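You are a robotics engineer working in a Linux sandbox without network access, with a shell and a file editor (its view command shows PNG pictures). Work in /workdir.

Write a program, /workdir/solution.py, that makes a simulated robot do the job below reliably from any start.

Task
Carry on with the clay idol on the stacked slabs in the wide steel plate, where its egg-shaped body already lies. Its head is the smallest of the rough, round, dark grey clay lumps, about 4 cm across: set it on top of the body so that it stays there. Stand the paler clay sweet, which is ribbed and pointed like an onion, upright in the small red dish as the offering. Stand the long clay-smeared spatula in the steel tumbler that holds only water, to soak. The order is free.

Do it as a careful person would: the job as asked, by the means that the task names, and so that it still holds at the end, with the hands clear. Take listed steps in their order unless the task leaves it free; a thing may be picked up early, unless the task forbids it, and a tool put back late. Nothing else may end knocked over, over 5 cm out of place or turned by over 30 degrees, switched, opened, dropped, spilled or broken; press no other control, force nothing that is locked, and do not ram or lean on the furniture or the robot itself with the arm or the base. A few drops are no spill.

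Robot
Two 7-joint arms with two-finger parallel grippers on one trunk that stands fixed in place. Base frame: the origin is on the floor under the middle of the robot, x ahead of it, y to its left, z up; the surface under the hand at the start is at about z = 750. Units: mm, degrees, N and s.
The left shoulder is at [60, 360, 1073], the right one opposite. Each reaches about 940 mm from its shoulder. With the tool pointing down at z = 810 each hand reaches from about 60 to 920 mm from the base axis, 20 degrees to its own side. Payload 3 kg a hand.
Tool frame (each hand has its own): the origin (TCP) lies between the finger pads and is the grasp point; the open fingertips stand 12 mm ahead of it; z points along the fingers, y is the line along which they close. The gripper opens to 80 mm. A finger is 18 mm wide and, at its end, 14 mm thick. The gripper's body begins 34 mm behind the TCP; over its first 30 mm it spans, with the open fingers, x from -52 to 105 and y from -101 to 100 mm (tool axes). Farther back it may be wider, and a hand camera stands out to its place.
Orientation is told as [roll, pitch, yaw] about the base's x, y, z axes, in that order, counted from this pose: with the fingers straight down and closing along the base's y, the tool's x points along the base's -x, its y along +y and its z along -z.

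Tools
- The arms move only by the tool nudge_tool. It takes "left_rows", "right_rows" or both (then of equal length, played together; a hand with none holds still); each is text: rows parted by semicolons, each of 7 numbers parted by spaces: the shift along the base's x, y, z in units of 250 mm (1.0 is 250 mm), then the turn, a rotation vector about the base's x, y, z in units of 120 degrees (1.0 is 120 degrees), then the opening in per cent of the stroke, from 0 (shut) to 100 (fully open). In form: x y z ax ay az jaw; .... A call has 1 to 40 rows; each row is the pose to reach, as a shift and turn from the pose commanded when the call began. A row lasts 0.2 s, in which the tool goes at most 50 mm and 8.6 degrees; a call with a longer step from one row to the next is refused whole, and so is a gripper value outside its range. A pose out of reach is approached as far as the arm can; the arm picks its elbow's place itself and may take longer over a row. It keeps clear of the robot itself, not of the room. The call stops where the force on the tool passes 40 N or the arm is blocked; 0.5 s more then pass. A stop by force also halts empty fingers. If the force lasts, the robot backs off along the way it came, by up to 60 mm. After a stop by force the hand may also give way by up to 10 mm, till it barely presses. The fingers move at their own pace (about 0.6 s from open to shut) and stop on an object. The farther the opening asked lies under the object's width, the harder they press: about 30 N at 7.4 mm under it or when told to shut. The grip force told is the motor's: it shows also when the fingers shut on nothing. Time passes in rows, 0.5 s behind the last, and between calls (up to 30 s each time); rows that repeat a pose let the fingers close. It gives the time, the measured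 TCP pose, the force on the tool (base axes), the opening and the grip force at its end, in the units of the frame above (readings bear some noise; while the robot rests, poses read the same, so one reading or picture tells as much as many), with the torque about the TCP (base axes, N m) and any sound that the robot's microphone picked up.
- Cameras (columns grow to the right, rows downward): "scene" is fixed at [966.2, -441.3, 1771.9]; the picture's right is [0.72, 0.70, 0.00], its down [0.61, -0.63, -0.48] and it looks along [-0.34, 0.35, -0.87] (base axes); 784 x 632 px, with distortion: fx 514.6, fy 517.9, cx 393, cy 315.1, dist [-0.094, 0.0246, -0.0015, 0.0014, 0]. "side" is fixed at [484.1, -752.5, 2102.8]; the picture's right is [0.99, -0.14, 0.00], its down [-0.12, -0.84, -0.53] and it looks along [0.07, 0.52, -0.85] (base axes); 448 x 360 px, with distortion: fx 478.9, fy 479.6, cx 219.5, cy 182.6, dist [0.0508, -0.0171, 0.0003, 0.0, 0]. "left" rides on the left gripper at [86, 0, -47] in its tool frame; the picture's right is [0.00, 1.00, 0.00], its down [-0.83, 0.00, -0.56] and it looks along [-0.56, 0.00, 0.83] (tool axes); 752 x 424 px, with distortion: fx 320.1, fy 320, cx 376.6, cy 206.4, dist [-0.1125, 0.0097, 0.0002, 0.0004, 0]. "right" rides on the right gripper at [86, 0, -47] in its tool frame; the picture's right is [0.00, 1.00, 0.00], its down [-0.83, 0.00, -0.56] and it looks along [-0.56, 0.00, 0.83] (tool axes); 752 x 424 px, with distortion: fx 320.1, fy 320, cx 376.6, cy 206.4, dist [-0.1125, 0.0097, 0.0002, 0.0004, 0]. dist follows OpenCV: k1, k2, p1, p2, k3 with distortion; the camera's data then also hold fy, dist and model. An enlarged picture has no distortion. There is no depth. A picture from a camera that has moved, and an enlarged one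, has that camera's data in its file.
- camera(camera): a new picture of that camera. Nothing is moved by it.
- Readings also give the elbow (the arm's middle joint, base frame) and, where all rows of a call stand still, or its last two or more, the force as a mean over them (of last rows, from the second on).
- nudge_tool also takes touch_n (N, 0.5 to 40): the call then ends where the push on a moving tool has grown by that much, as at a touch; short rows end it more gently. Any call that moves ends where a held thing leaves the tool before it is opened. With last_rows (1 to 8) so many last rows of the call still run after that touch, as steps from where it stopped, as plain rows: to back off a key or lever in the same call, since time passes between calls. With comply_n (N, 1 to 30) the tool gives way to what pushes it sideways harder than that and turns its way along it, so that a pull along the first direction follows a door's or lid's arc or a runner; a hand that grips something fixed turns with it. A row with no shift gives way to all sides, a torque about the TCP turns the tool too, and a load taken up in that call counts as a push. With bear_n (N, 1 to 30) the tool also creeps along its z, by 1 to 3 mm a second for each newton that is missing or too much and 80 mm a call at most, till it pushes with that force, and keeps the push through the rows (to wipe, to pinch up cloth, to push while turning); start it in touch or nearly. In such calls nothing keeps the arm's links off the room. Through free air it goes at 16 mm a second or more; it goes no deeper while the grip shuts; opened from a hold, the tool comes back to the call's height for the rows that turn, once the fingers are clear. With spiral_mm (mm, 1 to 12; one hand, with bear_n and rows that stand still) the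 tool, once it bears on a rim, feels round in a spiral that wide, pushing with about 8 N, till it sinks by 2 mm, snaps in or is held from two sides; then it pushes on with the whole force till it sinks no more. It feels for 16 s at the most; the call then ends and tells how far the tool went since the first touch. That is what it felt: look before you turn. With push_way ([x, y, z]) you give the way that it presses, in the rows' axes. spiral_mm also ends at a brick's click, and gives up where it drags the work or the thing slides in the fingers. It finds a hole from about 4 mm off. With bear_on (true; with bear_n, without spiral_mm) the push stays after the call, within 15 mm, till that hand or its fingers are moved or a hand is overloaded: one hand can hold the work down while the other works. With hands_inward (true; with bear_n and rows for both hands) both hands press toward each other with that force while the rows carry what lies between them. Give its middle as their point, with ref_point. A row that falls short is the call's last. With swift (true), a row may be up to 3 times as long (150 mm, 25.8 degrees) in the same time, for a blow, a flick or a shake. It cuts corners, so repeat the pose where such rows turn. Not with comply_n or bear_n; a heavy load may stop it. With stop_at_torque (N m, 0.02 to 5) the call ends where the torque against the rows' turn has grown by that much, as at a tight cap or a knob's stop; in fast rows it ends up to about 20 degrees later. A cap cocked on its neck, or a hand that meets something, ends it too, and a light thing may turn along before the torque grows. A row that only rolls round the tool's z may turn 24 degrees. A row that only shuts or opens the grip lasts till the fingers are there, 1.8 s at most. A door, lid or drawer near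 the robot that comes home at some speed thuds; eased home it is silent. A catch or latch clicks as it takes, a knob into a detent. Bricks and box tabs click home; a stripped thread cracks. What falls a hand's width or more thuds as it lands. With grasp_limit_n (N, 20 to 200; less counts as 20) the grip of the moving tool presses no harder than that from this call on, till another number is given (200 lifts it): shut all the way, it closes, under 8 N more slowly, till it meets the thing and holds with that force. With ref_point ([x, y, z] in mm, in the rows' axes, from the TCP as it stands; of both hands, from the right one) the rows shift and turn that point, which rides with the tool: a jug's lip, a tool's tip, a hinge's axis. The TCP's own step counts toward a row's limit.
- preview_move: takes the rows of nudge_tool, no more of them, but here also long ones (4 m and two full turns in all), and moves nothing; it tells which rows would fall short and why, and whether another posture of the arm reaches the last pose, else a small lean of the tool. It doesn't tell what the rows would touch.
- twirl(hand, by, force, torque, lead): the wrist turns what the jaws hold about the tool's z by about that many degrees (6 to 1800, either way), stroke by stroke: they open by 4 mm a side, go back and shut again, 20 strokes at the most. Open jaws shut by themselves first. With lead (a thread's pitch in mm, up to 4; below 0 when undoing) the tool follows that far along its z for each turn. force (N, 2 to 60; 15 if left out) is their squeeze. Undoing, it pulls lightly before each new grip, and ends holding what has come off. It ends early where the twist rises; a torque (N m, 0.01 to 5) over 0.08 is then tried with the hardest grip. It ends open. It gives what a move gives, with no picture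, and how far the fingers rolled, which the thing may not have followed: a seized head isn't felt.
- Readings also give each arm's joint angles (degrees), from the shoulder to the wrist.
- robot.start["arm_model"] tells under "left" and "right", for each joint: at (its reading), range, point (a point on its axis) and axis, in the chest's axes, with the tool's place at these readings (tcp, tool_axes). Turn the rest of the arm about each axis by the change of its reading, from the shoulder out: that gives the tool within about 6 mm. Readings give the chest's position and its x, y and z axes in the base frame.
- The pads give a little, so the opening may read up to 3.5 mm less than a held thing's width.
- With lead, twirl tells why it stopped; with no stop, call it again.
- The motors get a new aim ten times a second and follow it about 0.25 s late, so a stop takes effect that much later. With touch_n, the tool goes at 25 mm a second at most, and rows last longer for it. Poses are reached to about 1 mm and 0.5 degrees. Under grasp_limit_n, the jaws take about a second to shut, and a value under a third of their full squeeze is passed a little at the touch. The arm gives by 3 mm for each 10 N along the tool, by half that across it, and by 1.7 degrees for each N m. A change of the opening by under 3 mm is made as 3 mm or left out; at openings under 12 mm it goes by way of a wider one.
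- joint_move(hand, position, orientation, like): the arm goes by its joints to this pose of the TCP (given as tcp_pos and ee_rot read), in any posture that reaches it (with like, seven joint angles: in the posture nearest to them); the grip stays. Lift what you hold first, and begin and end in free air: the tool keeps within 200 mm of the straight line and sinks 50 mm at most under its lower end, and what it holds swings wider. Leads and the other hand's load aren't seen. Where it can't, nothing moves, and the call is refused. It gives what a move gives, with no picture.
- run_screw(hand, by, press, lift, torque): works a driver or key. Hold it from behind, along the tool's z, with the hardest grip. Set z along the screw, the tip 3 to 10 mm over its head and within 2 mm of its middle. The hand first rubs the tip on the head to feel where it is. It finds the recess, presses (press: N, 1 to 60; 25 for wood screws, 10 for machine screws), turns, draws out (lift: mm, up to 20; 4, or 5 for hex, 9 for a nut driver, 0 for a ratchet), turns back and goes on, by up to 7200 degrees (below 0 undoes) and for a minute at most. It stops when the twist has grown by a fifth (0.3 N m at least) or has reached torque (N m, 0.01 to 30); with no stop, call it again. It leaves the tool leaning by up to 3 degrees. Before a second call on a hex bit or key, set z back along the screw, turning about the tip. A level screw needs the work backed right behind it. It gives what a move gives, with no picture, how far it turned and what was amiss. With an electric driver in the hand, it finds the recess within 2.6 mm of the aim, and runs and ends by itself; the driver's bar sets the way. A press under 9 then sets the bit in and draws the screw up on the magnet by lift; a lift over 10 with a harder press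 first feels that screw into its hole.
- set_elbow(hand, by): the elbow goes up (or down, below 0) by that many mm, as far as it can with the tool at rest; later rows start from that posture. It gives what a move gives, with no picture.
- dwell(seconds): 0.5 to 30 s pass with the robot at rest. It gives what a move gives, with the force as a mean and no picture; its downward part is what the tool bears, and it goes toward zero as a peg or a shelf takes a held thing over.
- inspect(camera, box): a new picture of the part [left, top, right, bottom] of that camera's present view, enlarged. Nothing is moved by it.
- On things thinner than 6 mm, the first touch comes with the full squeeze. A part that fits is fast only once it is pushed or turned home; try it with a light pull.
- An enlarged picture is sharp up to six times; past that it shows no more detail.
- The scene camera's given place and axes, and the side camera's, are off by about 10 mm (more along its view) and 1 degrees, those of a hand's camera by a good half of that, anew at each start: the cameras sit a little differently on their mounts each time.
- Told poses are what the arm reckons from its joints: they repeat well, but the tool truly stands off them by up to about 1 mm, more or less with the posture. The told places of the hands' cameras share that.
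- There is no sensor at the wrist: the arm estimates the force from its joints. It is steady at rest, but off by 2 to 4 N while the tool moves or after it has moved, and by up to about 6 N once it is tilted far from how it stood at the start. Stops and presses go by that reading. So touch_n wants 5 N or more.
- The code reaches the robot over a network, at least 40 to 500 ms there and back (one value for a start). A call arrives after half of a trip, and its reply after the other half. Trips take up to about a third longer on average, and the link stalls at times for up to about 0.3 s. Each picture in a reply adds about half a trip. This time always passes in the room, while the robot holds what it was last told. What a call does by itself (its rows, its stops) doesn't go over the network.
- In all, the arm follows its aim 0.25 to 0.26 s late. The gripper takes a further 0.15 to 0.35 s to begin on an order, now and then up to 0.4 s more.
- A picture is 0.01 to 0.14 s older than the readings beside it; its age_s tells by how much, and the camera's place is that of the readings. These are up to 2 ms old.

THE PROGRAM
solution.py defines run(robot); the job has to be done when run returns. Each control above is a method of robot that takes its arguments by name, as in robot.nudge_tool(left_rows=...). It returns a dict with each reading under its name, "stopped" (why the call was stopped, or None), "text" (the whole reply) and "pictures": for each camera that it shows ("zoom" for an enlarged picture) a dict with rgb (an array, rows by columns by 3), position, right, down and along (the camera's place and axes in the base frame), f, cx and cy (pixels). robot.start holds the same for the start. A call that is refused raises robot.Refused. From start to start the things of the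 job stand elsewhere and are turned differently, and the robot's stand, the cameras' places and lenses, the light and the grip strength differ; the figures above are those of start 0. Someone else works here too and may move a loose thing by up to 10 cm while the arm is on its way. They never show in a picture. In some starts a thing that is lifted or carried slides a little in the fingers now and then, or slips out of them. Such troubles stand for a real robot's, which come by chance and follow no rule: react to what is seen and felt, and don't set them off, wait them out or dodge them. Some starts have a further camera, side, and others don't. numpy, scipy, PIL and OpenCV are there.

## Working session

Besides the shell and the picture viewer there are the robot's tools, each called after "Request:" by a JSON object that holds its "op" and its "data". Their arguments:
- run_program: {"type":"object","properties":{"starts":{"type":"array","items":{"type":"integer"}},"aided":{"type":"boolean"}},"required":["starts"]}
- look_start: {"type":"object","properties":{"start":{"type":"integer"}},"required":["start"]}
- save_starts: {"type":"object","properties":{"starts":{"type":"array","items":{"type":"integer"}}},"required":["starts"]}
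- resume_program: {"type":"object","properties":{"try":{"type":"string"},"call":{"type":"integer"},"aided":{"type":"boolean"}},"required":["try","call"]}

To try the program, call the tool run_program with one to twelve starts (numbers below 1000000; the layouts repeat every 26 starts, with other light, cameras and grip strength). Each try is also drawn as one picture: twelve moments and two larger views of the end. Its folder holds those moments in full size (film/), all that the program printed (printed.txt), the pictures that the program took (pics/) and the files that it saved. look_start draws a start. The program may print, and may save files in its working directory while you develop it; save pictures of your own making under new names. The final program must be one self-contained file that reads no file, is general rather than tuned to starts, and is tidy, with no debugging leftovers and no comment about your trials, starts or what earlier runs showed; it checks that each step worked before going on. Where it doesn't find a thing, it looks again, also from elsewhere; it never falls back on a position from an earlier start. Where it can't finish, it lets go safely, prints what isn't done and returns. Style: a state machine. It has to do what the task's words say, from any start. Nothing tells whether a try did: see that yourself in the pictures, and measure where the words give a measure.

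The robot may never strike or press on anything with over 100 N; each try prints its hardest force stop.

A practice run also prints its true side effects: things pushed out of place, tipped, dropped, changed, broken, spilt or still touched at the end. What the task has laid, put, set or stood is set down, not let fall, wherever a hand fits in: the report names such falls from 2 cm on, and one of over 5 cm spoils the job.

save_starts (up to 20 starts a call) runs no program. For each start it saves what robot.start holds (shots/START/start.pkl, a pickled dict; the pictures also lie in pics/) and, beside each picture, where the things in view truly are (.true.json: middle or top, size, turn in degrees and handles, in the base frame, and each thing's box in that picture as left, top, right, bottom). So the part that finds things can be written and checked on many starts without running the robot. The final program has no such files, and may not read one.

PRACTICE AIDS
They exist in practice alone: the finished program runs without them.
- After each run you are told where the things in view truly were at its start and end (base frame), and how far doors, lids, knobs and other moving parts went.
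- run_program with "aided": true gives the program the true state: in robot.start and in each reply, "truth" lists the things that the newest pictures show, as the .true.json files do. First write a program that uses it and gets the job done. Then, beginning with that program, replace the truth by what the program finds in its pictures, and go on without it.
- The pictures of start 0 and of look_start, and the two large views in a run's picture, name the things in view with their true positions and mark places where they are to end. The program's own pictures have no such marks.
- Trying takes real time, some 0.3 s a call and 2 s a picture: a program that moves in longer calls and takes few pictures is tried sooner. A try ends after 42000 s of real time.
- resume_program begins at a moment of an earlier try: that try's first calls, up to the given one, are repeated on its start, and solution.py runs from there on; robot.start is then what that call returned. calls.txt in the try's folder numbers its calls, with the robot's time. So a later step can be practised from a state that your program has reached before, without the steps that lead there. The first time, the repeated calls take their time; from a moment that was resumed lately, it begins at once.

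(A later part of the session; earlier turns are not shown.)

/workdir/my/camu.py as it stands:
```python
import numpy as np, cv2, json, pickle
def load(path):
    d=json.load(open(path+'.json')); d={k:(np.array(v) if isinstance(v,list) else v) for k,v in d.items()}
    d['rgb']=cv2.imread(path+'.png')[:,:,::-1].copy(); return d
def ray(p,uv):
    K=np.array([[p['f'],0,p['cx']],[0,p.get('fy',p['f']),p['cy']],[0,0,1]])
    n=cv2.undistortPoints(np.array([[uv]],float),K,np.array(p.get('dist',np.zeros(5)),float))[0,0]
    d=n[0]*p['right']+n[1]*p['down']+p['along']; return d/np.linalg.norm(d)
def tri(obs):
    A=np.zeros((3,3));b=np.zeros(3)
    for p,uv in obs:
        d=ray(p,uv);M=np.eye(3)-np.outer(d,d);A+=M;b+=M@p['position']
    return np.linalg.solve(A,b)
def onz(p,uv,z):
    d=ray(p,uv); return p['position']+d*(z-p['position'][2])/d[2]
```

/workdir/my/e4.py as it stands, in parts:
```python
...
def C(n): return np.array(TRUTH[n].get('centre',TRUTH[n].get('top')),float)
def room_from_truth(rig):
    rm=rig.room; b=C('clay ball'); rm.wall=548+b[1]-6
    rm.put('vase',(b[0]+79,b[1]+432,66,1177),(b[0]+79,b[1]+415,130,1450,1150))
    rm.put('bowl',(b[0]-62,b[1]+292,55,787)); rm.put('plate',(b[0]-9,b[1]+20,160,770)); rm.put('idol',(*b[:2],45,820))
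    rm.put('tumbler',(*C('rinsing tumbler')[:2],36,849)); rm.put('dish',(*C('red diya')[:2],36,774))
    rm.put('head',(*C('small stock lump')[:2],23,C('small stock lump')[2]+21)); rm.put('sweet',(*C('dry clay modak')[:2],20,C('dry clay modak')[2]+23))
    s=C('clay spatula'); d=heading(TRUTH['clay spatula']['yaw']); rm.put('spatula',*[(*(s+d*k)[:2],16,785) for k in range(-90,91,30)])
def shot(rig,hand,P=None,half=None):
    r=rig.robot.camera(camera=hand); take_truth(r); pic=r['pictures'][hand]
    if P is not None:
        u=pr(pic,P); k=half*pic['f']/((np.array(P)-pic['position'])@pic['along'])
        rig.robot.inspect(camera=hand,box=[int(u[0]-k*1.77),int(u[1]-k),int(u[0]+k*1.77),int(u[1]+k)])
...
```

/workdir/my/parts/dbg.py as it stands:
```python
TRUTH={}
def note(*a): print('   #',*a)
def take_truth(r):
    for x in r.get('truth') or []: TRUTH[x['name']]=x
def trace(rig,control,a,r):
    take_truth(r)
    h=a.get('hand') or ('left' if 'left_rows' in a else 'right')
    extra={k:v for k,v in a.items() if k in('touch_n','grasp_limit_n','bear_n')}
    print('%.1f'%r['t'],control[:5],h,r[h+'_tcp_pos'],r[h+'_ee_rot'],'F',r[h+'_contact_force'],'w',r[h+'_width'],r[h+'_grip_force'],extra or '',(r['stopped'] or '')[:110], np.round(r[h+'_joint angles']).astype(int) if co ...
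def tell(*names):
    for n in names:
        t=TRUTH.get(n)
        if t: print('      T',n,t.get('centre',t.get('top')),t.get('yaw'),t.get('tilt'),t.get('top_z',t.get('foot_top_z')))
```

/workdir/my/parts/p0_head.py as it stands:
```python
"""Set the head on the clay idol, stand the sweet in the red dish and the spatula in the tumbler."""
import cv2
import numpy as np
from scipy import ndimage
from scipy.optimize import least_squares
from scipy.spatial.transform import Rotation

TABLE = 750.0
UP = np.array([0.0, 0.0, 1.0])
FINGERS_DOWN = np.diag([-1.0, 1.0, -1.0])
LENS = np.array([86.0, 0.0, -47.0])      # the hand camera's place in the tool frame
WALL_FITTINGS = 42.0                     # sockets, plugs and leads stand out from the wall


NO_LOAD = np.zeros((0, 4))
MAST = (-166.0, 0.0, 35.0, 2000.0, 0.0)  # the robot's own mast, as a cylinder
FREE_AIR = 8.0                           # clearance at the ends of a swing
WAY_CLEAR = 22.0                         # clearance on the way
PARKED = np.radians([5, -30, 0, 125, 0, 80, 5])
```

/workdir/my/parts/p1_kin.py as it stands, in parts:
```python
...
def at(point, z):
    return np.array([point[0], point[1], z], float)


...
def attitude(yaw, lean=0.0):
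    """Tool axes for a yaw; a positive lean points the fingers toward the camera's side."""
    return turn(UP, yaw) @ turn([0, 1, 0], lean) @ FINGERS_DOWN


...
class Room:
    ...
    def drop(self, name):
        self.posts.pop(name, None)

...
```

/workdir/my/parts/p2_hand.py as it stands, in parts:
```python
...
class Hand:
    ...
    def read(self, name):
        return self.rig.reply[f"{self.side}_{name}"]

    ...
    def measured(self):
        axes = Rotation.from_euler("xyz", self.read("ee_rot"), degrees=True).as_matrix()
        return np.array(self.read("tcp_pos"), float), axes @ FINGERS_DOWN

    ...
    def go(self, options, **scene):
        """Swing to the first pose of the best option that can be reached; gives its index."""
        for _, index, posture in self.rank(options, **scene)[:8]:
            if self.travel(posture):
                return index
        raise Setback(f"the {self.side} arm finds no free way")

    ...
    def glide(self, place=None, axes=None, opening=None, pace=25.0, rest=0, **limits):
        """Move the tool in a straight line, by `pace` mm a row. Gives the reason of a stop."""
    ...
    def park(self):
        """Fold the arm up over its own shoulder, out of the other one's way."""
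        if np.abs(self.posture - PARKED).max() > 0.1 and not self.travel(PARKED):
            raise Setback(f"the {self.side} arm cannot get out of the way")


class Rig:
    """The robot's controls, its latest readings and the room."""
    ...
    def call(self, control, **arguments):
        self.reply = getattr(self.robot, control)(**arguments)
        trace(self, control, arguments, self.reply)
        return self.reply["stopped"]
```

View /workdir/my/a.png

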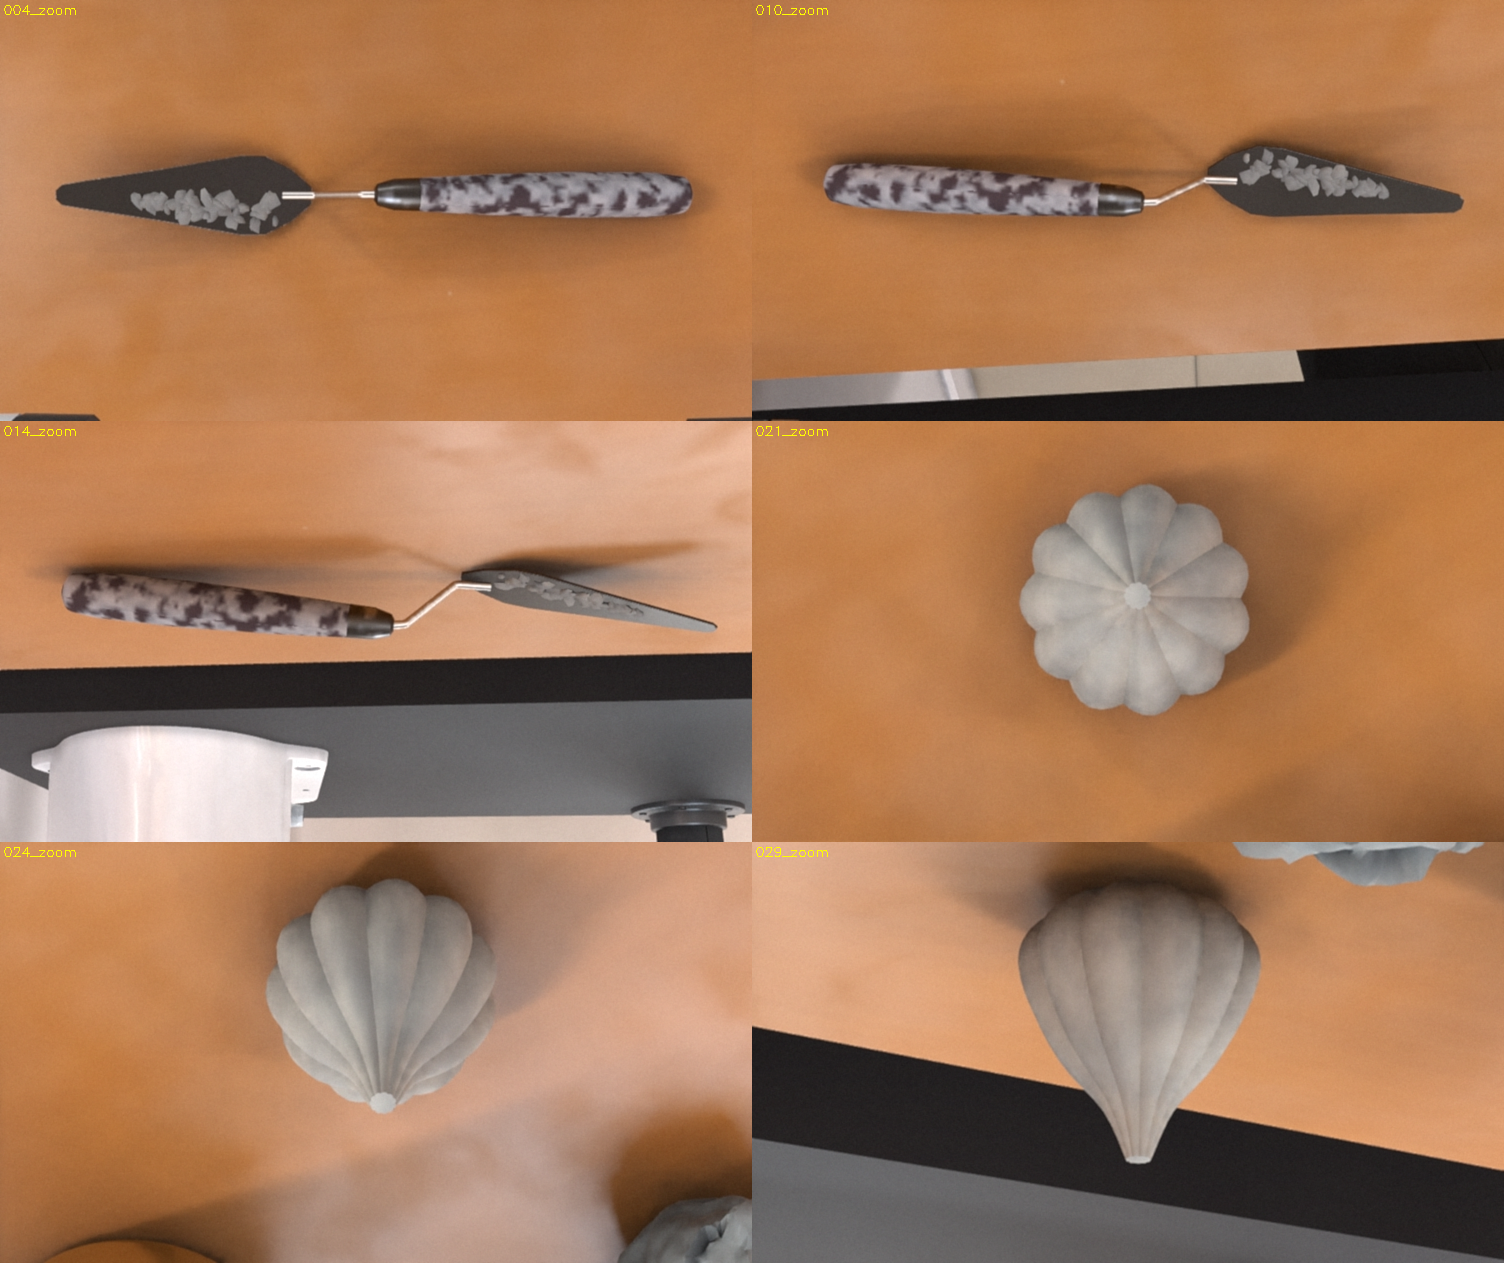

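```bash
cd /workdir; python3 - <<'E'
import sys; sys.path.insert(0,'/workdir/my')
from camu import *
np.set_printoptions(precision=1,suppress=True)
P='runs/006_start1/pics/'
A,B,S=load(P+'004_zoom'),load(P+'010_zoom'),load(P+'014_zoom')
pts={'butt':((692,194),(824-752,182),(63,172)),'ferr0':((421,194),(1098-752,199),(350,199)),'ferr1':((376,194),(1144-752,202),(393,203)),'heel':((313,195),(1207-752,172),(462,152)),'tip':((56,195),(1463-752,202),(717,207))}
X={k:tri([(B,v[1]),(S,v[2])]) for k,v in pts.items()}
for k,v in pts.items(): print(k,X[k],tri([(A,v[0]),(B,v[1]),(S,v[2])]))
d=X['tip']-X['butt']; d[2]=0; d/=np.linalg.norm(d); n=np.cross(d,[0,0,1])
def onp(p,uv,o,n): r=ray(p,uv); return p['position']+r*((o-p['position'])@n)/(r@n)
for k,uv in dict(butt=(63,172),b_lo=(90,152),b_hi=(85,193),mid_lo=(220,164),mid_hi=(215,207),f_lo=(352,183),f_hi=(348,215),ferr1=(393,203),n1=(403,204),n2=(457,162),heel=(462,152),tip=(717,207)).items():
    Q=onp(S,uv,X['butt'],n)-X['butt']; print(k,round(Q@d,1),round(Q[2],1))
# modak profile
M=load(P+'029_zoom'); im=M['rgb'].astype(float); tip=tri([(load(P+'024_zoom'),(383,261)),(M,(386,318))]); print('tip',tip)
nn=M['along'].copy(); nn[2]=0; nn/=np.linalg.norm(nn)
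for l,r in [((325,48),(445,48)),((295,68),(478,68)),((273,95),(500,95)),((267,120),(508,120)),((272,150),(503,150)),((287,185),(488,185)),((308,217),(466,217)),((335,248),(440,248)),((358,282),(414,282)),((373,318),(400,318))]:
    a,b=onp(M,l,tip,nn),onp(M,r,tip,nn); print(round(45+(a[2]+b[2])/2-tip[2],1),round(np.linalg.norm(a-b)/2,1))
E
```

```text
butt [360.8 308.4 752.4] [354.4 313.4 748. ]
ferr0 [351.8 217.3 761.1] [346.1 219.5 757.2]
ferr1 [350.2 203.1 762.3] [344.8 204.8 758.6]
heel [349.5 181.  745.3] [343.2 182.3 740.6]
tip [342.8 101.6 764.4] [336.4 100.3 760. ]
butt 0.7 -0.2
b_lo 8.6 -7.1
b_hi 8.4 7.0
mid_lo 50.5 -2.9
mid_hi 49.8 11.7
f_lo 92.7 3.7
f_hi 91.6 14.5
ferr1 105.7 10.5
n1 108.8 10.8
n2 126.2 -3.5
heel 127.9 -7.0
tip 207.1 11.9
tip [349.4 -44.8 788.8]
-2.6 10.3
1.2 15.7
6.2 19.3
10.9 20.4
16.4 19.5
22.7 16.8
28.4 13.1
33.8 8.7
39.7 4.6
45.9 2.2
```

```bash
cd /workdir; python3 - <<'E' > my/keys.py
import pickle
print('KEYS=',{tuple(pickle.load(open(f'/workdir/shots/{s}/start.pkl','rb'))['left_tcp_pos']):s for s in range(40)})
E
cat > my/e5.py <<'E'
import sys
PAR={0:(0,3,0),1:(0,-3,0),2:(6,0,0),3:(-6,0,0),4:(0,4,4),5:(0,-4,4),6:(0,7,4),7:(0,-7,4),8:(0,7,8),9:(0,-7,8),10:(10,0,4),11:(-10,0,4)}
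def run(robot):
    out=sys.stdout; sys.stdout=open('log.txt','w')
    try: res=run2(robot)
    finally: sys.stdout.close(); sys.stdout=out
    print('RESULT',res)
def run2(robot):
    dx,dy,press=PAR[KEYS[tuple(robot.start['left_tcp_pos'])]]
    take_truth(robot.start); rig=Rig(robot); L,R=rig.left,rig.right
    R.park(); shot(rig,'right'); room_from_truth(rig)
    c=C('small stock lump')
    opts=[(abs(y)/200,[(at(c,870),attitude(y)),(at(c,768),attitude(y))]) for y in range(-180,180,15)]
    L.glide(opening=56); L.go(opts,ignore=('head',)); shot(rig,'left',c,35); c=C('small stock lump')
    L.glide(at(c,870)); L.glide(at(c,790)); L.glide(at(c,768),touch_n=8)
    for w in (44,41,38,35,32):
        L.glide(opening=w,rest=1,grasp_limit_n=20)
        if L.squeeze>6: break
    L.glide(at(c,870));  L.load=np.array([[0,0,0,22.]]); rig.room.drop('head')
    b=C('clay ball')+[dx,dy,0]
    L.go([(abs(y+15)/100,[(at(b,920),attitude(y)),(at(b,835),attitude(y))]) for y in range(-180,180,15)],ignore=('idol',))
    L.glide(at(b,848),rest=1); shot(rig,'left'); tell('small stock lump','clay ball')
    e=at(b-C('small stock lump'),0)
    if np.linalg.norm(e)>15: return 'lost'
    L.glide(L.place+e); L.glide(at(L.place,820),pace=2,touch_n=5); z0=L.measured()[0][2]
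    if press: L.glide(L.place-press*UP,pace=2,rest=4)
    F=L.read('contact_force')[2]; z1=L.measured()[0][2]
    if press: L.glide(L.place+(press-1)*UP,pace=2,rest=1)
    shot(rig,'left'); tell('small stock lump','clay ball'); c0=C('small stock lump')-C('clay ball')
    L.glide(opening=54,rest=2); L.load=NO_LOAD; L.glide(at(b,920)); rig.call('dwell',seconds=3); shot(rig,'left',b+[0,0,20],50); tell('small stock lump','clay ball')
    return (dx,dy,press,z0,z1,F,c0,C('small stock lump')-C('clay ball'),TRUTH['small stock lump']['top_z'])
E
cat my/parts/p0_head.py my/parts/dbg.py my/parts/p1_kin.py my/parts/p2_hand.py my/e4.py my/keys.py my/e5.py > solution.py
```

```text
(no output)
```

Request:
{"op": "run_program", "data": {"starts": [0,1,2,3,4,5,6,7,8,9,10,11], "aided": true}}

```text
start 0: the program crashed; ended at 3 s after 3 calls; force stops 0; side effects: none; picture: runs/007_start0/film.png
truly, at the start (base frame, mm): small stock lump middle [445.0, -70.0, 766.0]; clay ball middle [730.0, 6.0, 797.0]; dry clay modak middle [360.0, 118.0, 772.0], turned 121.0 degrees; red diya top [379.0, -317.0, 756.0], turned 121.0 degrees; clay spatula middle [410.0, 381.0, 765.0], turned 133.0 degrees; rinsing tumbler middle [468.0, -138.0, 799.0], turned -2.0 degrees; yellow flower bunch middle [809.0, 421.0, 1105.0], turned -90.0 degrees; small steel bowl middle [668.0, 298.0, 768.0], turned -90.0 degrees; string lights lead middle [428.0, 535.0, 1170.0]; tall vase middle [809.0, 438.0, 963.0], turned -90.0 degrees; newspaper sheet middle [675.0, -345.0, 750.0], its own corners [[532.0, -192.0, 750.0], [549.0, -512.0, 751.0], [818.0, -498.0, 750.0], [801.0, -178.0, 751.0]], 100% lying open; red lamp dish middle [379.0, -317.0, 762.0], turned 121.0 degrees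; socket switch middle [350.0, 533.0, 1022.0], turned to 8.0 degrees (shut -8.0, open 8.0); small clay slab middle [730.0, 6.0, 774.0]; large clay slab middle [732.0, 24.0, 761.0]; wide steel plate middle [721.0, 26.0, 759.0], turned -90.0 degrees
truly, at the end (base frame, mm): small stock lump middle [445.0, -70.0, 766.0]; clay ball middle [730.0, 6.0, 797.0]; dry clay modak middle [360.0, 118.0, 772.0], turned 121.0 degrees; red diya top [379.0, -317.0, 756.0], turned 121.0 degrees; clay spatula middle [410.0, 381.0, 765.0], turned 133.0 degrees; rinsing tumbler middle [468.0, -138.0, 799.0], turned -2.0 degrees; yellow flower bunch middle [809.0, 421.0, 1105.0], turned -90.0 degrees; small steel bowl middle [668.0, 298.0, 768.0], turned -90.0 degrees; string lights lead middle [428.0, 535.0, 1170.0]; tall vase middle [809.0, 438.0, 963.0], turned -90.0 degrees; socket switch middle [350.0, 533.0, 1022.0], turned to 8.0 degrees (shut -8.0, open 8.0); small clay slab middle [730.0, 6.0, 774.0]; large clay slab middle [732.0, 24.0, 761.0]; wide steel plate middle [721.0, 26.0, 759.0], turned -90.0 degrees; clay scrap middle [868.0, 259.0, 757.0]
truly, parts that move: socket switch turns from -8 (shut) to 8 (open) degrees: 8 at the start, 8 to 8 on the way, 8 at the end
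Traceback (most recent call last):
  File "solution.py", line 451, in run
    try: res=run2(robot)
             ~~~~^^^^^^^
  File "solution.py", line 460, in run2
    L.glide(opening=56); L.go(opts,ignore=('head',)); shot(rig,'left',c,35); c=C('small stock lump')
                         ~~~~^^^^^^^^^^^^^^^^^^^^^^^
  File "solution.py", line 348, in go
    raise Setback(f"the {self.side} arm finds no free way")
<run_path>.Setback: the left arm finds no free way

start 1: the program ran to its end; ended at 35 s after 25 calls; force stops 0; side effects: none; picture: runs/007_start1/film.png
truly, at the start (base frame, mm): small stock lump middle [445.0, -20.0, 766.0]; clay ball middle [730.0, 56.0, 797.0]; dry clay modak middle [350.0, -45.0, 772.0], turned -12.0 degrees; red diya top [487.0, -474.0, 756.0], turned -2.0 degrees; clay spatula middle [349.0, 208.0, 765.0], turned -95.0 degrees; rinsing tumbler middle [408.0, -139.0, 799.0], turned -105.0 degrees; small steel bowl middle [668.0, 348.0, 768.0], turned -90.0 degrees; small clay slab middle [730.0, 56.0, 774.0]; large clay slab middle [732.0, 74.0, 761.0]; yellow flower bunch middle [809.0, 471.0, 1105.0], turned -90.0 degrees; wide steel plate middle [721.0, 75.0, 759.0], turned -90.0 degrees; red lamp dish middle [487.0, -474.0, 762.0], turned -2.0 degrees; tall vase middle [809.0, 488.0, 963.0], turned -90.0 degrees; newspaper sheet middle [675.0, -295.0, 750.0], its own corners [[532.0, -142.0, 750.0], [548.0, -462.0, 751.0], [818.0, -448.0, 750.0], [801.0, -128.0, 751.0]], 100% lying open; clay scrap middle [868.0, 309.0, 757.0]; wheel head middle [680.0, -575.0, 815.0], turned to 0.0 degrees (shut 0.0, open 360.0)
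truly, at the end (base frame, mm): small stock lump middle [731.0, 52.0, 832.0]; clay ball middle [730.0, 56.0, 796.0]; dry clay modak middle [350.0, -45.0, 772.0], turned -12.0 degrees; red diya top [487.0, -474.0, 756.0], turned -2.0 degrees; clay spatula middle [349.0, 208.0, 765.0], turned -95.0 degrees; rinsing tumbler middle [408.0, -139.0, 799.0], turned -105.0 degrees; small clay slab middle [730.0, 56.0, 774.0]; large clay slab middle [732.0, 74.0, 761.0]; wide steel plate middle [721.0, 75.0, 759.0], turned -90.0 degrees; clay scrap middle [868.0, 309.0, 757.0]; small steel bowl middle [668.0, 348.0, 768.0], turned -90.0 degrees; newspaper sheet middle [675.0, -295.0, 750.0], its own corners [[532.0, -142.0, 750.0], [548.0, -462.0, 751.0], [818.0, -448.0, 750.0], [801.0, -128.0, 751.0]], 100% lying open; deep steel plate middle [963.0, 346.0, 762.0], turned -90.0 degrees; tall vase middle [809.0, 488.0, 963.0], turned -90.0 degrees
truly, parts that move: wheel head turns from 0 (shut) to 360 (open) degrees: 0 at the start, 0 to 0 on the way, 0 at the end
RESULT (0, -3, 0, np.float64(833.5), np.float64(833.5), -0.4, array([ 0., -3., 36.]), array([ 1., -4., 36.]), 851.0)

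start 2: the program ran to its end; ended at 40 s after 25 calls; force stops 0; side effects: none; picture: runs/007_start2/film.png
truly, at the start (base frame, mm): small stock lump middle [445.0, -70.0, 766.0]; clay ball middle [730.0, 6.0, 797.0]; dry clay modak middle [406.0, 103.0, 772.0], turned -106.0 degrees; red diya top [400.0, -456.0, 756.0], turned 69.0 degrees; clay spatula middle [340.0, 412.0, 765.0], turned -128.0 degrees; rinsing tumbler middle [375.0, -152.0, 799.0], turned 34.0 degrees; newspaper sheet middle [675.0, -345.0, 750.0], its own corners [[532.0, -192.0, 750.0], [548.0, -512.0, 751.0], [818.0, -498.0, 750.0], [801.0, -178.0, 751.0]], 100% lying open; yellow flower bunch middle [809.0, 421.0, 1105.0], turned -90.0 degrees; small clay slab middle [730.0, 6.0, 774.0]; string lights plug middle [350.0, 535.0, 1110.0], turned 0.0 degrees; large clay slab middle [732.0, 24.0, 761.0]; wide steel plate middle [721.0, 25.0, 759.0], turned -90.0 degrees; small steel bowl middle [668.0, 298.0, 768.0], turned -90.0 degrees
truly, at the end (base frame, mm): small stock lump middle [739.0, 4.0, 832.0]; clay ball middle [730.0, 6.0, 796.0]; dry clay modak middle [406.0, 103.0, 772.0], turned -106.0 degrees; red diya top [400.0, -456.0, 756.0], turned 69.0 degrees; clay spatula middle [340.0, 412.0, 765.0], turned -128.0 degrees; rinsing tumbler middle [375.0, -152.0, 799.0], turned 34.0 degrees; small clay slab middle [730.0, 6.0, 774.0]; large clay slab middle [732.0, 24.0, 761.0]; wide steel plate middle [721.0, 25.0, 759.0], turned -90.0 degrees; clay scrap middle [868.0, 259.0, 757.0]; small steel bowl middle [668.0, 298.0, 768.0], turned -90.0 degrees; newspaper sheet middle [675.0, -345.0, 750.0], its own corners [[532.0, -192.0, 750.0], [548.0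, -512.0, 751.0], [818.0, -498.0, 750.0], [801.0, -178.0, 751.0]], 100% lying open; deep steel plate middle [963.0, 296.0, 762.0], turned -90.0 degrees; tall vase middle [809.0, 438.0, 963.0], turned -90.0 degrees
RESULT (6, 0, 0, np.float64(833.8), np.float64(833.8), 0.6, array([ 7., -1., 36.]), array([ 9., -2., 36.]), 850.0)

start 3: the program ran to its end; ended at 22 s after 16 calls; force stops 0; side effects: none; picture: runs/007_start3/film.png
truly, at the start (base frame, mm): small stock lump middle [445.0, 30.0, 766.0]; clay ball middle [730.0, 106.0, 797.0]; dry clay modak middle [491.0, 106.0, 772.0], turned -68.0 degrees; red diya top [406.0, -360.0, 756.0], turned 28.0 degrees; clay spatula middle [411.0, 398.0, 765.0], turned 147.0 degrees; rinsing tumbler middle [419.0, -204.0, 799.0], turned -22.0 degrees; newspaper sheet middle [675.0, -245.0, 750.0], its own corners [[532.0, -92.0, 750.0], [548.0, -412.0, 751.0], [818.0, -398.0, 750.0], [801.0, -78.0, 751.0]], 100% lying open; red lamp dish middle [406.0, -360.0, 762.0], turned 28.0 degrees; string lights lead middle [428.0, 635.0, 1170.0]; yellow flower bunch middle [809.0, 521.0, 1105.0], turned -90.0 degrees; small steel bowl middle [668.0, 398.0, 768.0], turned -90.0 degrees; small clay slab middle [730.0, 106.0, 774.0]; large clay slab middle [732.0, 124.0, 761.0]; wide steel plate middle [721.0, 125.0, 759.0], turned -90.0 degrees
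truly, at the end (base frame, mm): small stock lump middle [445.0, 29.0, 767.0]; clay ball middle [730.0, 106.0, 797.0]; dry clay modak middle [491.0, 106.0, 772.0], turned -68.0 degrees; red diya top [406.0, -360.0, 756.0], turned 28.0 degrees; clay spatula middle [411.0, 398.0, 765.0], turned 147.0 degrees; rinsing tumbler middle [419.0, -204.0, 799.0], turned -22.0 degrees; small clay slab middle [730.0, 106.0, 774.0]; large clay slab middle [732.0, 124.0, 761.0]; wide steel plate middle [721.0, 125.0, 759.0], turned -90.0 degrees; clay scrap middle [868.0, 359.0, 757.0]; small steel bowl middle [668.0, 398.0, 768.0], turned -90.0 degrees; left table drawer middle [470.0, 190.0, 646.0], slid to 0.0 (shut 0.0, open 320.0); newspaper sheet middle [675.0, -245.0, 750.0], its own corners [[532.0, -92.0, 750.0], [548.0, -412.0, 751.0], [818.0, -398.0, 750.0], [801.0, -78.0, 751.0]], 100% lying open; deep steel plate middle [963.0, 396.0, 762.0], turned -90.0 degrees; tall vase middle [809.0, 538.0, 963.0], turned -90.0 degrees; rough clay lump middle [1059.0, 390.0, 787.0]
truly, parts that move: left table drawer slides from 0 (shut) to 320 (open) mm: 0 at the start, 0 to 0 on the way, 0 at the end
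RESULT lost

start 4: the program ran to its end; ended at 36 s after 26 calls; force stops 0; side effects: none; picture: runs/007_start4/film.png
truly, at the start (base frame, mm): small stock lump middle [395.0, -70.0, 766.0]; clay ball middle [680.0, 6.0, 797.0]; dry clay modak middle [455.0, 96.0, 772.0], turned -16.0 degrees; red diya top [366.0, -562.0, 756.0], turned -160.0 degrees; clay spatula middle [279.0, 169.0, 765.0], turned 104.0 degrees; rinsing tumbler middle [407.0, -264.0, 799.0], turned -171.0 degrees; yellow flower bunch middle [759.0, 421.0, 1105.0], turned -90.0 degrees; small steel bowl middle [618.0, 298.0, 768.0], turned -90.0 degrees; string lights lead middle [378.0, 535.0, 1170.0]; small clay slab middle [680.0, 6.0, 774.0]; newspaper sheet middle [625.0, -345.0, 750.0], its own corners [[482.0, -192.0, 750.0], [498.0, -512.0, 751.0], [768.0, -498.0, 750.0], [751.0, -178.0, 751.0]], 100% lying open; large clay slab middle [682.0, 24.0, 761.0]; wide steel plate middle [671.0, 25.0, 759.0], turned -90.0 degrees; tall vase middle [759.0, 438.0, 963.0], turned -90.0 degrees; string lights plug middle [300.0, 535.0, 1110.0], turned 0.0 degrees
truly, at the end (base frame, mm): small stock lump middle [679.0, 14.0, 831.0]; clay ball middle [680.0, 6.0, 796.0]; dry clay modak middle [455.0, 96.0, 772.0], turned -16.0 degrees; red diya top [366.0, -562.0, 756.0], turned -160.0 degrees; clay spatula middle [279.0, 169.0, 765.0], turned 104.0 degrees; rinsing tumbler middle [407.0, -264.0, 799.0], turned -171.0 degrees; small clay slab middle [680.0, 6.0, 774.0]; large clay slab middle [682.0, 24.0, 761.0]; wide steel plate middle [671.0, 25.0, 759.0], turned -90.0 degrees; clay scrap middle [818.0, 259.0, 757.0]; small steel bowl middle [618.0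, 298.0, 768.0], turned -90.0 degrees; newspaper sheet middle [625.0, -345.0, 750.0], its own corners [[482.0, -192.0, 750.0], [498.0, -512.0, 751.0], [768.0, -498.0, 750.0], [751.0, -178.0, 751.0]], 100% lying open; deep steel plate middle [913.0, 296.0, 762.0], turned -90.0 degrees; tall vase middle [759.0, 438.0, 963.0], turned -90.0 degrees
RESULT (0, 4, 4, np.float64(833.4), np.float64(832.0), 3.0, array([ 0.,  4., 35.]), array([-1.,  8., 35.]), 851.0)

start 5: the program ran to its end; ended at 36 s after 28 calls; force stops 0; side effects: none; picture: runs/007_start5/film.png
truly, at the start (base frame, mm): small stock lump middle [445.0, -20.0, 766.0]; clay ball middle [730.0, 56.0, 797.0]; dry clay modak middle [360.0, 130.0, 772.0], turned -6.0 degrees; red diya top [470.0, -356.0, 756.0], turned -119.0 degrees; clay spatula middle [484.0, 283.0, 765.0], turned -90.0 degrees; rinsing tumbler middle [388.0, -95.0, 799.0], turned -110.0 degrees; yellow flower bunch middle [809.0, 471.0, 1105.0], turned -90.0 degrees; tall vase middle [809.0, 488.0, 963.0], turned -90.0 degrees; small steel bowl middle [668.0, 348.0, 768.0], turned -90.0 degrees; string lights lead middle [428.0, 585.0, 1170.0]; string lights plug middle [350.0, 585.0, 1110.0], turned 0.0 degrees; socket switch middle [350.0, 583.0, 1022.0], turned to 8.0 degrees (shut -8.0, open 8.0); newspaper sheet middle [675.0, -295.0, 750.0], its own corners [[532.0, -142.0, 750.0], [548.0, -462.0, 751.0], [818.0, -448.0, 750.0], [801.0, -128.0, 751.0]], 100% lying open; clay scrap middle [868.0, 309.0, 757.0]; red lamp dish middle [470.0, -356.0, 762.0], turned -119.0 degrees; large clay slab middle [732.0, 74.0, 761.0]
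truly, at the end (base frame, mm): small stock lump middle [729.0, 52.0, 832.0]; clay ball middle [730.0, 56.0, 796.0]; dry clay modak middle [360.0, 130.0, 772.0], turned -6.0 degrees; red diya top [470.0, -356.0, 756.0], turned -119.0 degrees; clay spatula middle [484.0, 283.0, 765.0], turned -90.0 degrees; rinsing tumbler middle [388.0, -95.0, 799.0], turned -110.0 degrees; small clay slab middle [730.0, 56.0, 774.0]; large clay slab middle [732.0, 74.0, 761.0]; wide steel plate middle [721.0, 75.0, 759.0], turned -90.0 degrees; clay scrap middle [868.0, 309.0, 757.0]; small steel bowl middle [668.0, 348.0, 768.0], turned -90.0 degrees; newspaper sheet middle [675.0, -295.0, 750.0], its own corners [[532.0, -142.0, 750.0], [548.0, -462.0, 751.0], [818.0, -448.0, 750.0], [801.0, -128.0, 751.0]], 100% lying open; deep steel plate middle [963.0, 346.0, 762.0], turned -90.0 degrees; tall vase middle [809.0, 488.0, 963.0], turned -90.0 degrees
truly, parts that move: socket switch turns from -8 (shut) to 8 (open) degrees: 8 at the start, 8 to 8 on the way, 8 at the end
RESULT (0, -4, 4, np.float64(834.2), np.float64(832.7), 5.9, array([ 0., -4., 35.]), array([-1., -4., 36.]), 851.0)

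start 6: the program ran to its end; ended at 20 s after 16 calls; force stops 0; side effects: none; picture: runs/007_start6/film.png
truly, at the start (base frame, mm): small stock lump middle [445.0, -70.0, 766.0]; clay ball middle [730.0, 6.0, 797.0]; dry clay modak middle [279.0, -15.0, 772.0], turned 34.0 degrees; red diya top [494.0, -397.0, 756.0], turned -90.0 degrees; clay spatula middle [447.0, 397.0, 765.0], turned 146.0 degrees; rinsing tumbler middle [299.0, -345.0, 799.0], turned 26.0 degrees; yellow flower bunch middle [809.0, 421.0, 1105.0], turned -90.0 degrees; small steel bowl middle [668.0, 298.0, 768.0], turned -90.0 degrees; tall vase middle [809.0, 438.0, 963.0], turned -90.0 degrees; small clay slab middle [730.0, 6.0, 774.0]; large clay slab middle [732.0, 24.0, 761.0]; wide steel plate middle [721.0, 25.0, 759.0], turned -90.0 degrees; red lamp dish middle [494.0, -397.0, 762.0], turned -90.0 degrees; string lights lead middle [428.0, 535.0, 1170.0]; clay scrap middle [868.0, 259.0, 757.0]; string lights plug middle [350.0, 535.0, 1110.0], turned 0.0 degrees
truly, at the end (base frame, mm): small stock lump middle [444.0, -72.0, 767.0]; clay ball middle [730.0, 6.0, 797.0]; dry clay modak middle [279.0, -15.0, 772.0], turned 34.0 degrees; red diya top [494.0, -397.0, 756.0], turned -90.0 degrees; clay spatula middle [447.0, 397.0, 765.0], turned 146.0 degrees; rinsing tumbler middle [299.0, -345.0, 799.0], turned 26.0 degrees; small clay slab middle [730.0, 6.0, 774.0]; large clay slab middle [732.0, 24.0, 761.0]; wide steel plate middle [721.0, 25.0, 759.0], turned -90.0 degrees; clay scrap middle [868.0, 259.0, 757.0]; small steel bowl middle [668.0, 298.0, 768.0], turned -90.0 degrees; left table drawer middle [470.0, 90.0, 646.0], slid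 to 0.0 (shut 0.0, open 320.0); newspaper sheet middle [675.0, -345.0, 750.0], its own corners [[532.0, -192.0, 750.0], [548.0, -512.0, 751.0], [818.0, -498.0, 750.0], [801.0, -178.0, 751.0]], 100% lying open; deep steel plate middle [963.0, 296.0, 762.0], turned -90.0 degrees; rough clay lump middle [1059.0, 290.0, 787.0]; tall vase middle [809.0, 438.0, 963.0], turned -90.0 degrees
truly, parts that move: socket switch turns from -8 (shut) to 8 (open) degrees: 8 at the start, 8 to 8 on the way, 8 at the end; left table drawer slides from 0 (shut) to 320 (open) mm: 0 at the start, 0 to 0 on the way, 0 at the end
RESULT lost

start 7: the program ran to its end; ended at 39 s after 28 calls; force stops 0; side effects: none; picture: runs/007_start7/film.png
truly, at the start (base frame, mm): small stock lump middle [445.0, -70.0, 766.0]; clay ball middle [730.0, 6.0, 797.0]; dry clay modak middle [364.0, 281.0, 772.0], turned 30.0 degrees; red diya top [481.0, -225.0, 756.0], turned 51.0 degrees; clay spatula middle [467.0, 386.0, 765.0], turned 72.0 degrees; rinsing tumbler middle [295.0, -66.0, 799.0], turned -35.0 degrees; string lights lead middle [428.0, 535.0, 1170.0]; string lights plug middle [350.0, 535.0, 1110.0], turned 0.0 degrees; red lamp dish middle [481.0, -225.0, 762.0], turned 51.0 degrees; newspaper sheet middle [675.0, -345.0, 750.0], its own corners [[532.0, -192.0, 750.0], [548.0, -512.0, 751.0], [818.0, -498.0, 750.0], [801.0, -178.0, 751.0]], 100% lying open; yellow flower bunch middle [809.0, 421.0, 1105.0], turned -90.0 degrees; small steel bowl middle [668.0, 298.0, 768.0], turned -90.0 degrees; small clay slab middle [730.0, 6.0, 774.0]; tall vase middle [809.0, 438.0, 963.0], turned -90.0 degrees; large clay slab middle [732.0, 24.0, 761.0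]; wide steel plate middle [721.0, 25.0, 759.0], turned -90.0 degrees
truly, at the end (base frame, mm): small stock lump middle [692.0, -88.0, 770.0]; clay ball middle [730.0, 6.0, 796.0]; dry clay modak middle [364.0, 281.0, 772.0], turned 30.0 degrees; red diya top [481.0, -225.0, 756.0], turned 51.0 degrees; clay spatula middle [467.0, 386.0, 765.0], turned 72.0 degrees; rinsing tumbler middle [295.0, -66.0, 799.0], turned -35.0 degrees; small clay slab middle [730.0, 6.0, 774.0]; large clay slab middle [732.0, 24.0, 761.0]; wide steel plate middle [721.0, 25.0, 759.0], turned -90.0 degrees; clay scrap middle [868.0, 259.0, 757.0]; small steel bowl middle [668.0, 298.0, 768.0], turned -90.0 degrees; red lamp dish middle [481.0, -225.0, 762.0], turned 51.0 degrees; newspaper sheet middle [675.0, -345.0, 750.0], its own corners [[532.0, -192.0, 750.0], [548.0, -512.0, 751.0], [818.0, -498.0, 750.0], [801.0, -178.0, 751.0]], 100% lying open; deep steel plate middle [963.0, 296.0, 762.0], turned -90.0 degrees; tall vase middle [809.0, 438.0, 963.0], turned -90.0 degrees
RESULT (0, -7, 4, np.float64(826.3), np.float64(825.5), 7.1, array([ 3., -9., 37.]), array([-38., -94., -26.]), 787.0)

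start 8: the program crashed; ended at 4 s after 3 calls; force stops 0; side effects: none; picture: runs/007_start8/film.png
truly, at the start (base frame, mm): small stock lump middle [395.0, -20.0, 766.0]; clay ball middle [680.0, 56.0, 797.0]; dry clay modak middle [392.0, 38.0, 772.0], turned -172.0 degrees; red diya top [428.0, -433.0, 756.0], turned 30.0 degrees; clay spatula middle [448.0, 488.0, 765.0], turned -110.0 degrees; rinsing tumbler middle [383.0, -99.0, 799.0], turned -81.0 degrees; yellow flower bunch middle [759.0, 471.0, 1105.0], turned -90.0 degrees; small steel bowl middle [618.0, 348.0, 768.0], turned -90.0 degrees; tall vase middle [759.0, 488.0, 963.0], turned -90.0 degrees; string lights lead middle [378.0, 585.0, 1170.0]; string lights plug middle [300.0, 585.0, 1110.0], turned 0.0 degrees; newspaper sheet middle [625.0, -295.0, 750.0], its own corners [[482.0, -142.0, 750.0], [499.0, -462.0, 751.0], [768.0, -448.0, 750.0], [751.0, -128.0, 751.0]], 100% lying open; small clay slab middle [680.0, 56.0, 774.0]; large clay slab middle [682.0, 74.0, 761.0]; wide steel plate middle [671.0, 76.0, 759.0], turned -90.0 degrees; clay scrap middle [818.0, 309.0, 757.0]
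truly, at the end (base frame, mm): small stock lump middle [395.0, -20.0, 766.0]; clay ball middle [680.0, 56.0, 797.0]; dry clay modak middle [392.0, 38.0, 772.0], turned -172.0 degrees; red diya top [428.0, -433.0, 756.0], turned 30.0 degrees; clay spatula middle [448.0, 488.0, 765.0], turned -110.0 degrees; rinsing tumbler middle [383.0, -99.0, 799.0], turned -81.0 degrees; yellow flower bunch middle [759.0, 471.0, 1105.0], turned -90.0 degrees; small steel bowl middle [618.0, 348.0, 768.0], turned -90.0 degrees; tall vase middle [759.0, 488.0, 963.0], turned -90.0 degrees; string lights lead middle [378.0, 585.0, 1170.0]; string lights plug middle [300.0, 585.0, 1110.0], turned 0.0 degrees; small clay slab middle [680.0, 56.0, 774.0]; large clay slab middle [682.0, 74.0, 761.0]; wide steel plate middle [671.0, 76.0, 759.0], turned -90.0 degrees; clay scrap middle [818.0, 309.0, 757.0]
Traceback (most recent call last):
  File "solution.py", line 451, in run
    try: res=run2(robot)
             ~~~~^^^^^^^
  File "solution.py", line 460, in run2
    L.glide(opening=56); L.go(opts,ignore=('head',)); shot(rig,'left',c,35); c=C('small stock lump')
                         ~~~~^^^^^^^^^^^^^^^^^^^^^^^
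  File "solution.py", line 348, in go
    raise Setback(f"the {self.side} arm finds no free way")
<run_path>.Setback: the left arm finds no free way

start 9: the program ran to its end; ended at 51 s after 31 calls; force stops 0; side effects: none; picture: runs/007_start9/film.png
truly, at the start (base frame, mm): small stock lump middle [395.0, -20.0, 766.0]; clay ball middle [680.0, 56.0, 797.0]; dry clay modak middle [344.0, 276.0, 772.0], turned 13.0 degrees; red diya top [331.0, -155.0, 756.0], turned 35.0 degrees; clay spatula middle [397.0, 477.0, 765.0], turned 97.0 degrees; rinsing tumbler middle [304.0, -22.0, 799.0], turned -53.0 degrees; yellow flower bunch middle [759.0, 471.0, 1105.0], turned -90.0 degrees; string lights lead middle [378.0, 585.0, 1170.0]; string lights plug middle [300.0, 585.0, 1110.0], turned 0.0 degrees; tall vase middle [759.0, 488.0, 963.0], turned -90.0 degrees; socket switch middle [300.0, 583.0, 1022.0], turned to 8.0 degrees (shut -8.0, open 8.0); small steel bowl middle [618.0, 348.0, 768.0], turned -90.0 degrees
truly, at the end (base frame, mm): small stock lump middle [681.0, 46.0, 832.0]; clay ball middle [680.0, 56.0, 796.0]; dry clay modak middle [344.0, 276.0, 772.0], turned 13.0 degrees; red diya top [331.0, -155.0, 756.0], turned 35.0 degrees; clay spatula middle [397.0, 477.0, 765.0], turned 97.0 degrees; rinsing tumbler middle [304.0, -22.0, 799.0], turned -53.0 degrees; small clay slab middle [680.0, 56.0, 774.0]; large clay slab middle [682.0, 74.0, 761.0]; wide steel plate middle [671.0, 75.0, 759.0], turned -90.0 degrees; clay scrap middle [818.0, 309.0, 757.0]; small steel bowl middle [618.0, 348.0, 768.0], turned -90.0 degrees; newspaper sheet middle [625.0, -295.0, 750.0], its own corners [[482.0, -142.0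, 750.0], [498.0, -462.0, 751.0], [768.0, -448.0, 750.0], [751.0, -128.0, 751.0]], 100% lying open; deep steel plate middle [913.0, 346.0, 762.0], turned -90.0 degrees; red lamp dish middle [331.0, -155.0, 762.0], turned 35.0 degrees; tall vase middle [759.0, 488.0, 963.0], turned -90.0 degrees
truly, parts that move: socket switch turns from -8 (shut) to 8 (open) degrees: 8 at the start, 8 to 8 on the way, 8 at the end
RESULT (0, -7, 8, np.float64(833.2), np.float64(828.2), 6.1, array([ 0., -7., 38.]), array([  1., -10.,  36.]), 851.0)

start 10: the program ran to its end; ended at 39 s after 27 calls; force stops 0; side effects: none; picture: runs/007_start10/film.png
truly, at the start (base frame, mm): small stock lump middle [445.0, 30.0, 766.0]; clay ball middle [730.0, 106.0, 797.0]; dry clay modak middle [288.0, 193.0, 772.0], turned -47.0 degrees; red diya top [422.0, -448.0, 756.0], turned -60.0 degrees; clay spatula middle [444.0, 421.0, 765.0], turned -18.0 degrees; rinsing tumbler middle [366.0, -70.0, 799.0], turned -161.0 degrees; string lights lead middle [428.0, 635.0, 1170.0]; string lights plug middle [350.0, 635.0, 1110.0], turned 0.0 degrees; small steel bowl middle [668.0, 398.0, 768.0], turned -90.0 degrees; socket switch middle [350.0, 633.0, 1022.0], turned to 8.0 degrees (shut -8.0, open 8.0); newspaper sheet middle [675.0, -245.0, 750.0], its own corners [[532.0, -92.0, 750.0], [548.0, -412.0, 751.0], [818.0, -398.0, 750.0], [801.0, -78.0, 751.0]], 100% lying open; small clay slab middle [730.0, 106.0, 774.0]; wide steel plate middle [721.0, 125.0, 759.0], turned -90.0 degrees; large clay slab middle [732.0, 124.0, 761.0]
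truly, at the end (base frame, mm): small stock lump middle [743.0, 105.0, 831.0]; clay ball middle [730.0, 106.0, 796.0]; dry clay modak middle [288.0, 193.0, 772.0], turned -47.0 degrees; red diya top [422.0, -448.0, 756.0], turned -60.0 degrees; clay spatula middle [444.0, 421.0, 765.0], turned -18.0 degrees; rinsing tumbler middle [366.0, -70.0, 799.0], turned -161.0 degrees; small clay slab middle [730.0, 106.0, 774.0]; large clay slab middle [732.0, 124.0, 761.0]; wide steel plate middle [721.0, 125.0, 759.0], turned -90.0 degrees; clay scrap middle [868.0, 359.0, 757.0]; small steel bowl middle [668.0, 398.0, 768.0], turned -90.0 degrees; newspaper sheet middle [675.0, -245.0, 750.0], its own corners [[532.0, -92.0, 750.0], [548.0, -412.0, 751.0], [818.0, -398.0, 750.0], [801.0, -78.0, 751.0]], 100% lying open; deep steel plate middle [963.0, 396.0, 762.0], turned -90.0 degrees; tall vase middle [809.0, 538.0, 963.0], turned -90.0 degrees; rough clay lump middle [1059.0, 390.0, 787.0]
truly, parts that move: socket switch turns from -8 (shut) to 8 (open) degrees: 8 at the start, 8 to 8 on the way, 8 at the end
RESULT (10, 0, 4, np.float64(833.3), np.float64(832.1), 5.7, array([10.,  0., 35.]), array([13., -1., 35.]), 850.0)

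start 11: the program crashed; ended at 4 s after 3 calls; force stops 0; side effects: none; picture: runs/007_start11/film.png
truly, at the start (base frame, mm): small stock lump middle [445.0, -70.0, 766.0]; clay ball middle [730.0, 6.0, 797.0]; dry clay modak middle [352.0, 108.0, 772.0], turned -60.0 degrees; red diya top [390.0, -527.0, 756.0], turned 28.0 degrees; clay spatula middle [417.0, 299.0, 765.0], turned 141.0 degrees; rinsing tumbler middle [495.0, -137.0, 799.0], turned 87.0 degrees; yellow flower bunch middle [809.0, 421.0, 1105.0], turned -90.0 degrees; small steel bowl middle [668.0, 298.0, 768.0], turned -90.0 degrees; tall vase middle [809.0, 438.0, 963.0], turned -90.0 degrees; small clay slab middle [730.0, 6.0, 774.0]; large clay slab middle [732.0, 24.0, 761.0]; wide steel plate middle [721.0, 25.0, 759.0], turned -90.0 degrees; newspaper sheet middle [675.0, -345.0, 750.0], its own corners [[532.0, -192.0, 750.0], [548.0, -512.0, 751.0], [818.0, -498.0, 750.0], [801.0, -178.0, 751.0]], 100% lying open; clay scrap middle [868.0, 259.0, 757.0]; string lights lead middle [428.0, 535.0, 1170.0]; string lights plug middle [350.0, 535.0, 1110.0], turned 0.0 degrees
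truly, at the end (base frame, mm): small stock lump middle [445.0, -70.0, 766.0]; clay ball middle [730.0, 6.0, 797.0]; dry clay modak middle [352.0, 108.0, 772.0], turned -60.0 degrees; red diya top [390.0, -527.0, 756.0], turned 28.0 degrees; clay spatula middle [417.0, 299.0, 765.0], turned 141.0 degrees; rinsing tumbler middle [495.0, -137.0, 799.0], turned 87.0 degrees; yellow flower bunch middle [809.0, 421.0, 1105.0], turned -90.0 degrees; small steel bowl middle [668.0, 298.0, 768.0], turned -90.0 degrees; tall vase middle [809.0, 438.0, 963.0], turned -90.0 degrees; small clay slab middle [730.0, 6.0, 774.0]; large clay slab middle [732.0, 24.0, 761.0]; wide steel plate middle [721.0, 25.0, 759.0], turned -90.0 degrees; clay scrap middle [868.0, 259.0, 757.0]; string lights lead middle [428.0, 535.0, 1170.0]; string lights plug middle [350.0, 535.0, 1110.0], turned 0.0 degrees
truly, parts that move: socket switch turns from -8 (shut) to 8 (open) degrees: 8 at the start, 8 to 8 on the way, 8 at the end
Traceback (most recent call last):
  File "solution.py", line 451, in run
    try: res=run2(robot)
             ~~~~^^^^^^^
  File "solution.py", line 460, in run2
    L.glide(opening=56); L.go(opts,ignore=('head',)); shot(rig,'left',c,35); c=C('small stock lump')
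                         ~~~~^^^^^^^^^^^^^^^^^^^^^^^
  File "solution.py", line 348, in go
    raise Setback(f"the {self.side} arm finds no free way")
<run_path>.Setback: the left arm finds no free way
```

```bash
cd /workdir; ls runs | tail -12 | tr '\n' ' '; ls runs/007*
```

```text
007_start0 007_start1 007_start10 007_start11 007_start2 007_start3 007_start4 007_start5 007_start6 007_start7 007_start8 007_start9 runs/007_start0:
calls.txt
film
film.png
log.txt
pics
printed.txt
solution.py

runs/007_start1:
calls.txt
film
film.png
log.txt
pics
printed.txt
solution.py

runs/007_start10:
calls.txt
film
film.png
log.txt
pics
printed.txt
solution.py

runs/007_start11:
calls.txt
film
film.png
log.txt
pics
printed.txt
solution.py

runs/007_start2:
calls.txt
film
film.png
log.txt
pics
printed.txt
solution.py

runs/007_start3:
calls.txt
film
film.png
log.txt
pics
printed.txt
solution.py

runs/007_start4:
calls.txt
film
film.png
log.txt
pics
printed.txt
solution.py

runs/007_start5:
calls.txt
film
film.png
log.txt
pics
printed.txt
solution.py

runs/007_start6:
calls.txt
film
film.png
log.txt
pics
printed.txt
solution.py

runs/007_start7:
calls.txt
film
film.png
log.txt
pics
printed.txt
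solution.py

runs/007_start8:
calls.txt
film
film.png
log.txt
pics
printed.txt
solution.py

runs/007_start9:
calls.txt
film
film.png
log.txt
pics
printed.txt
solution.py
```

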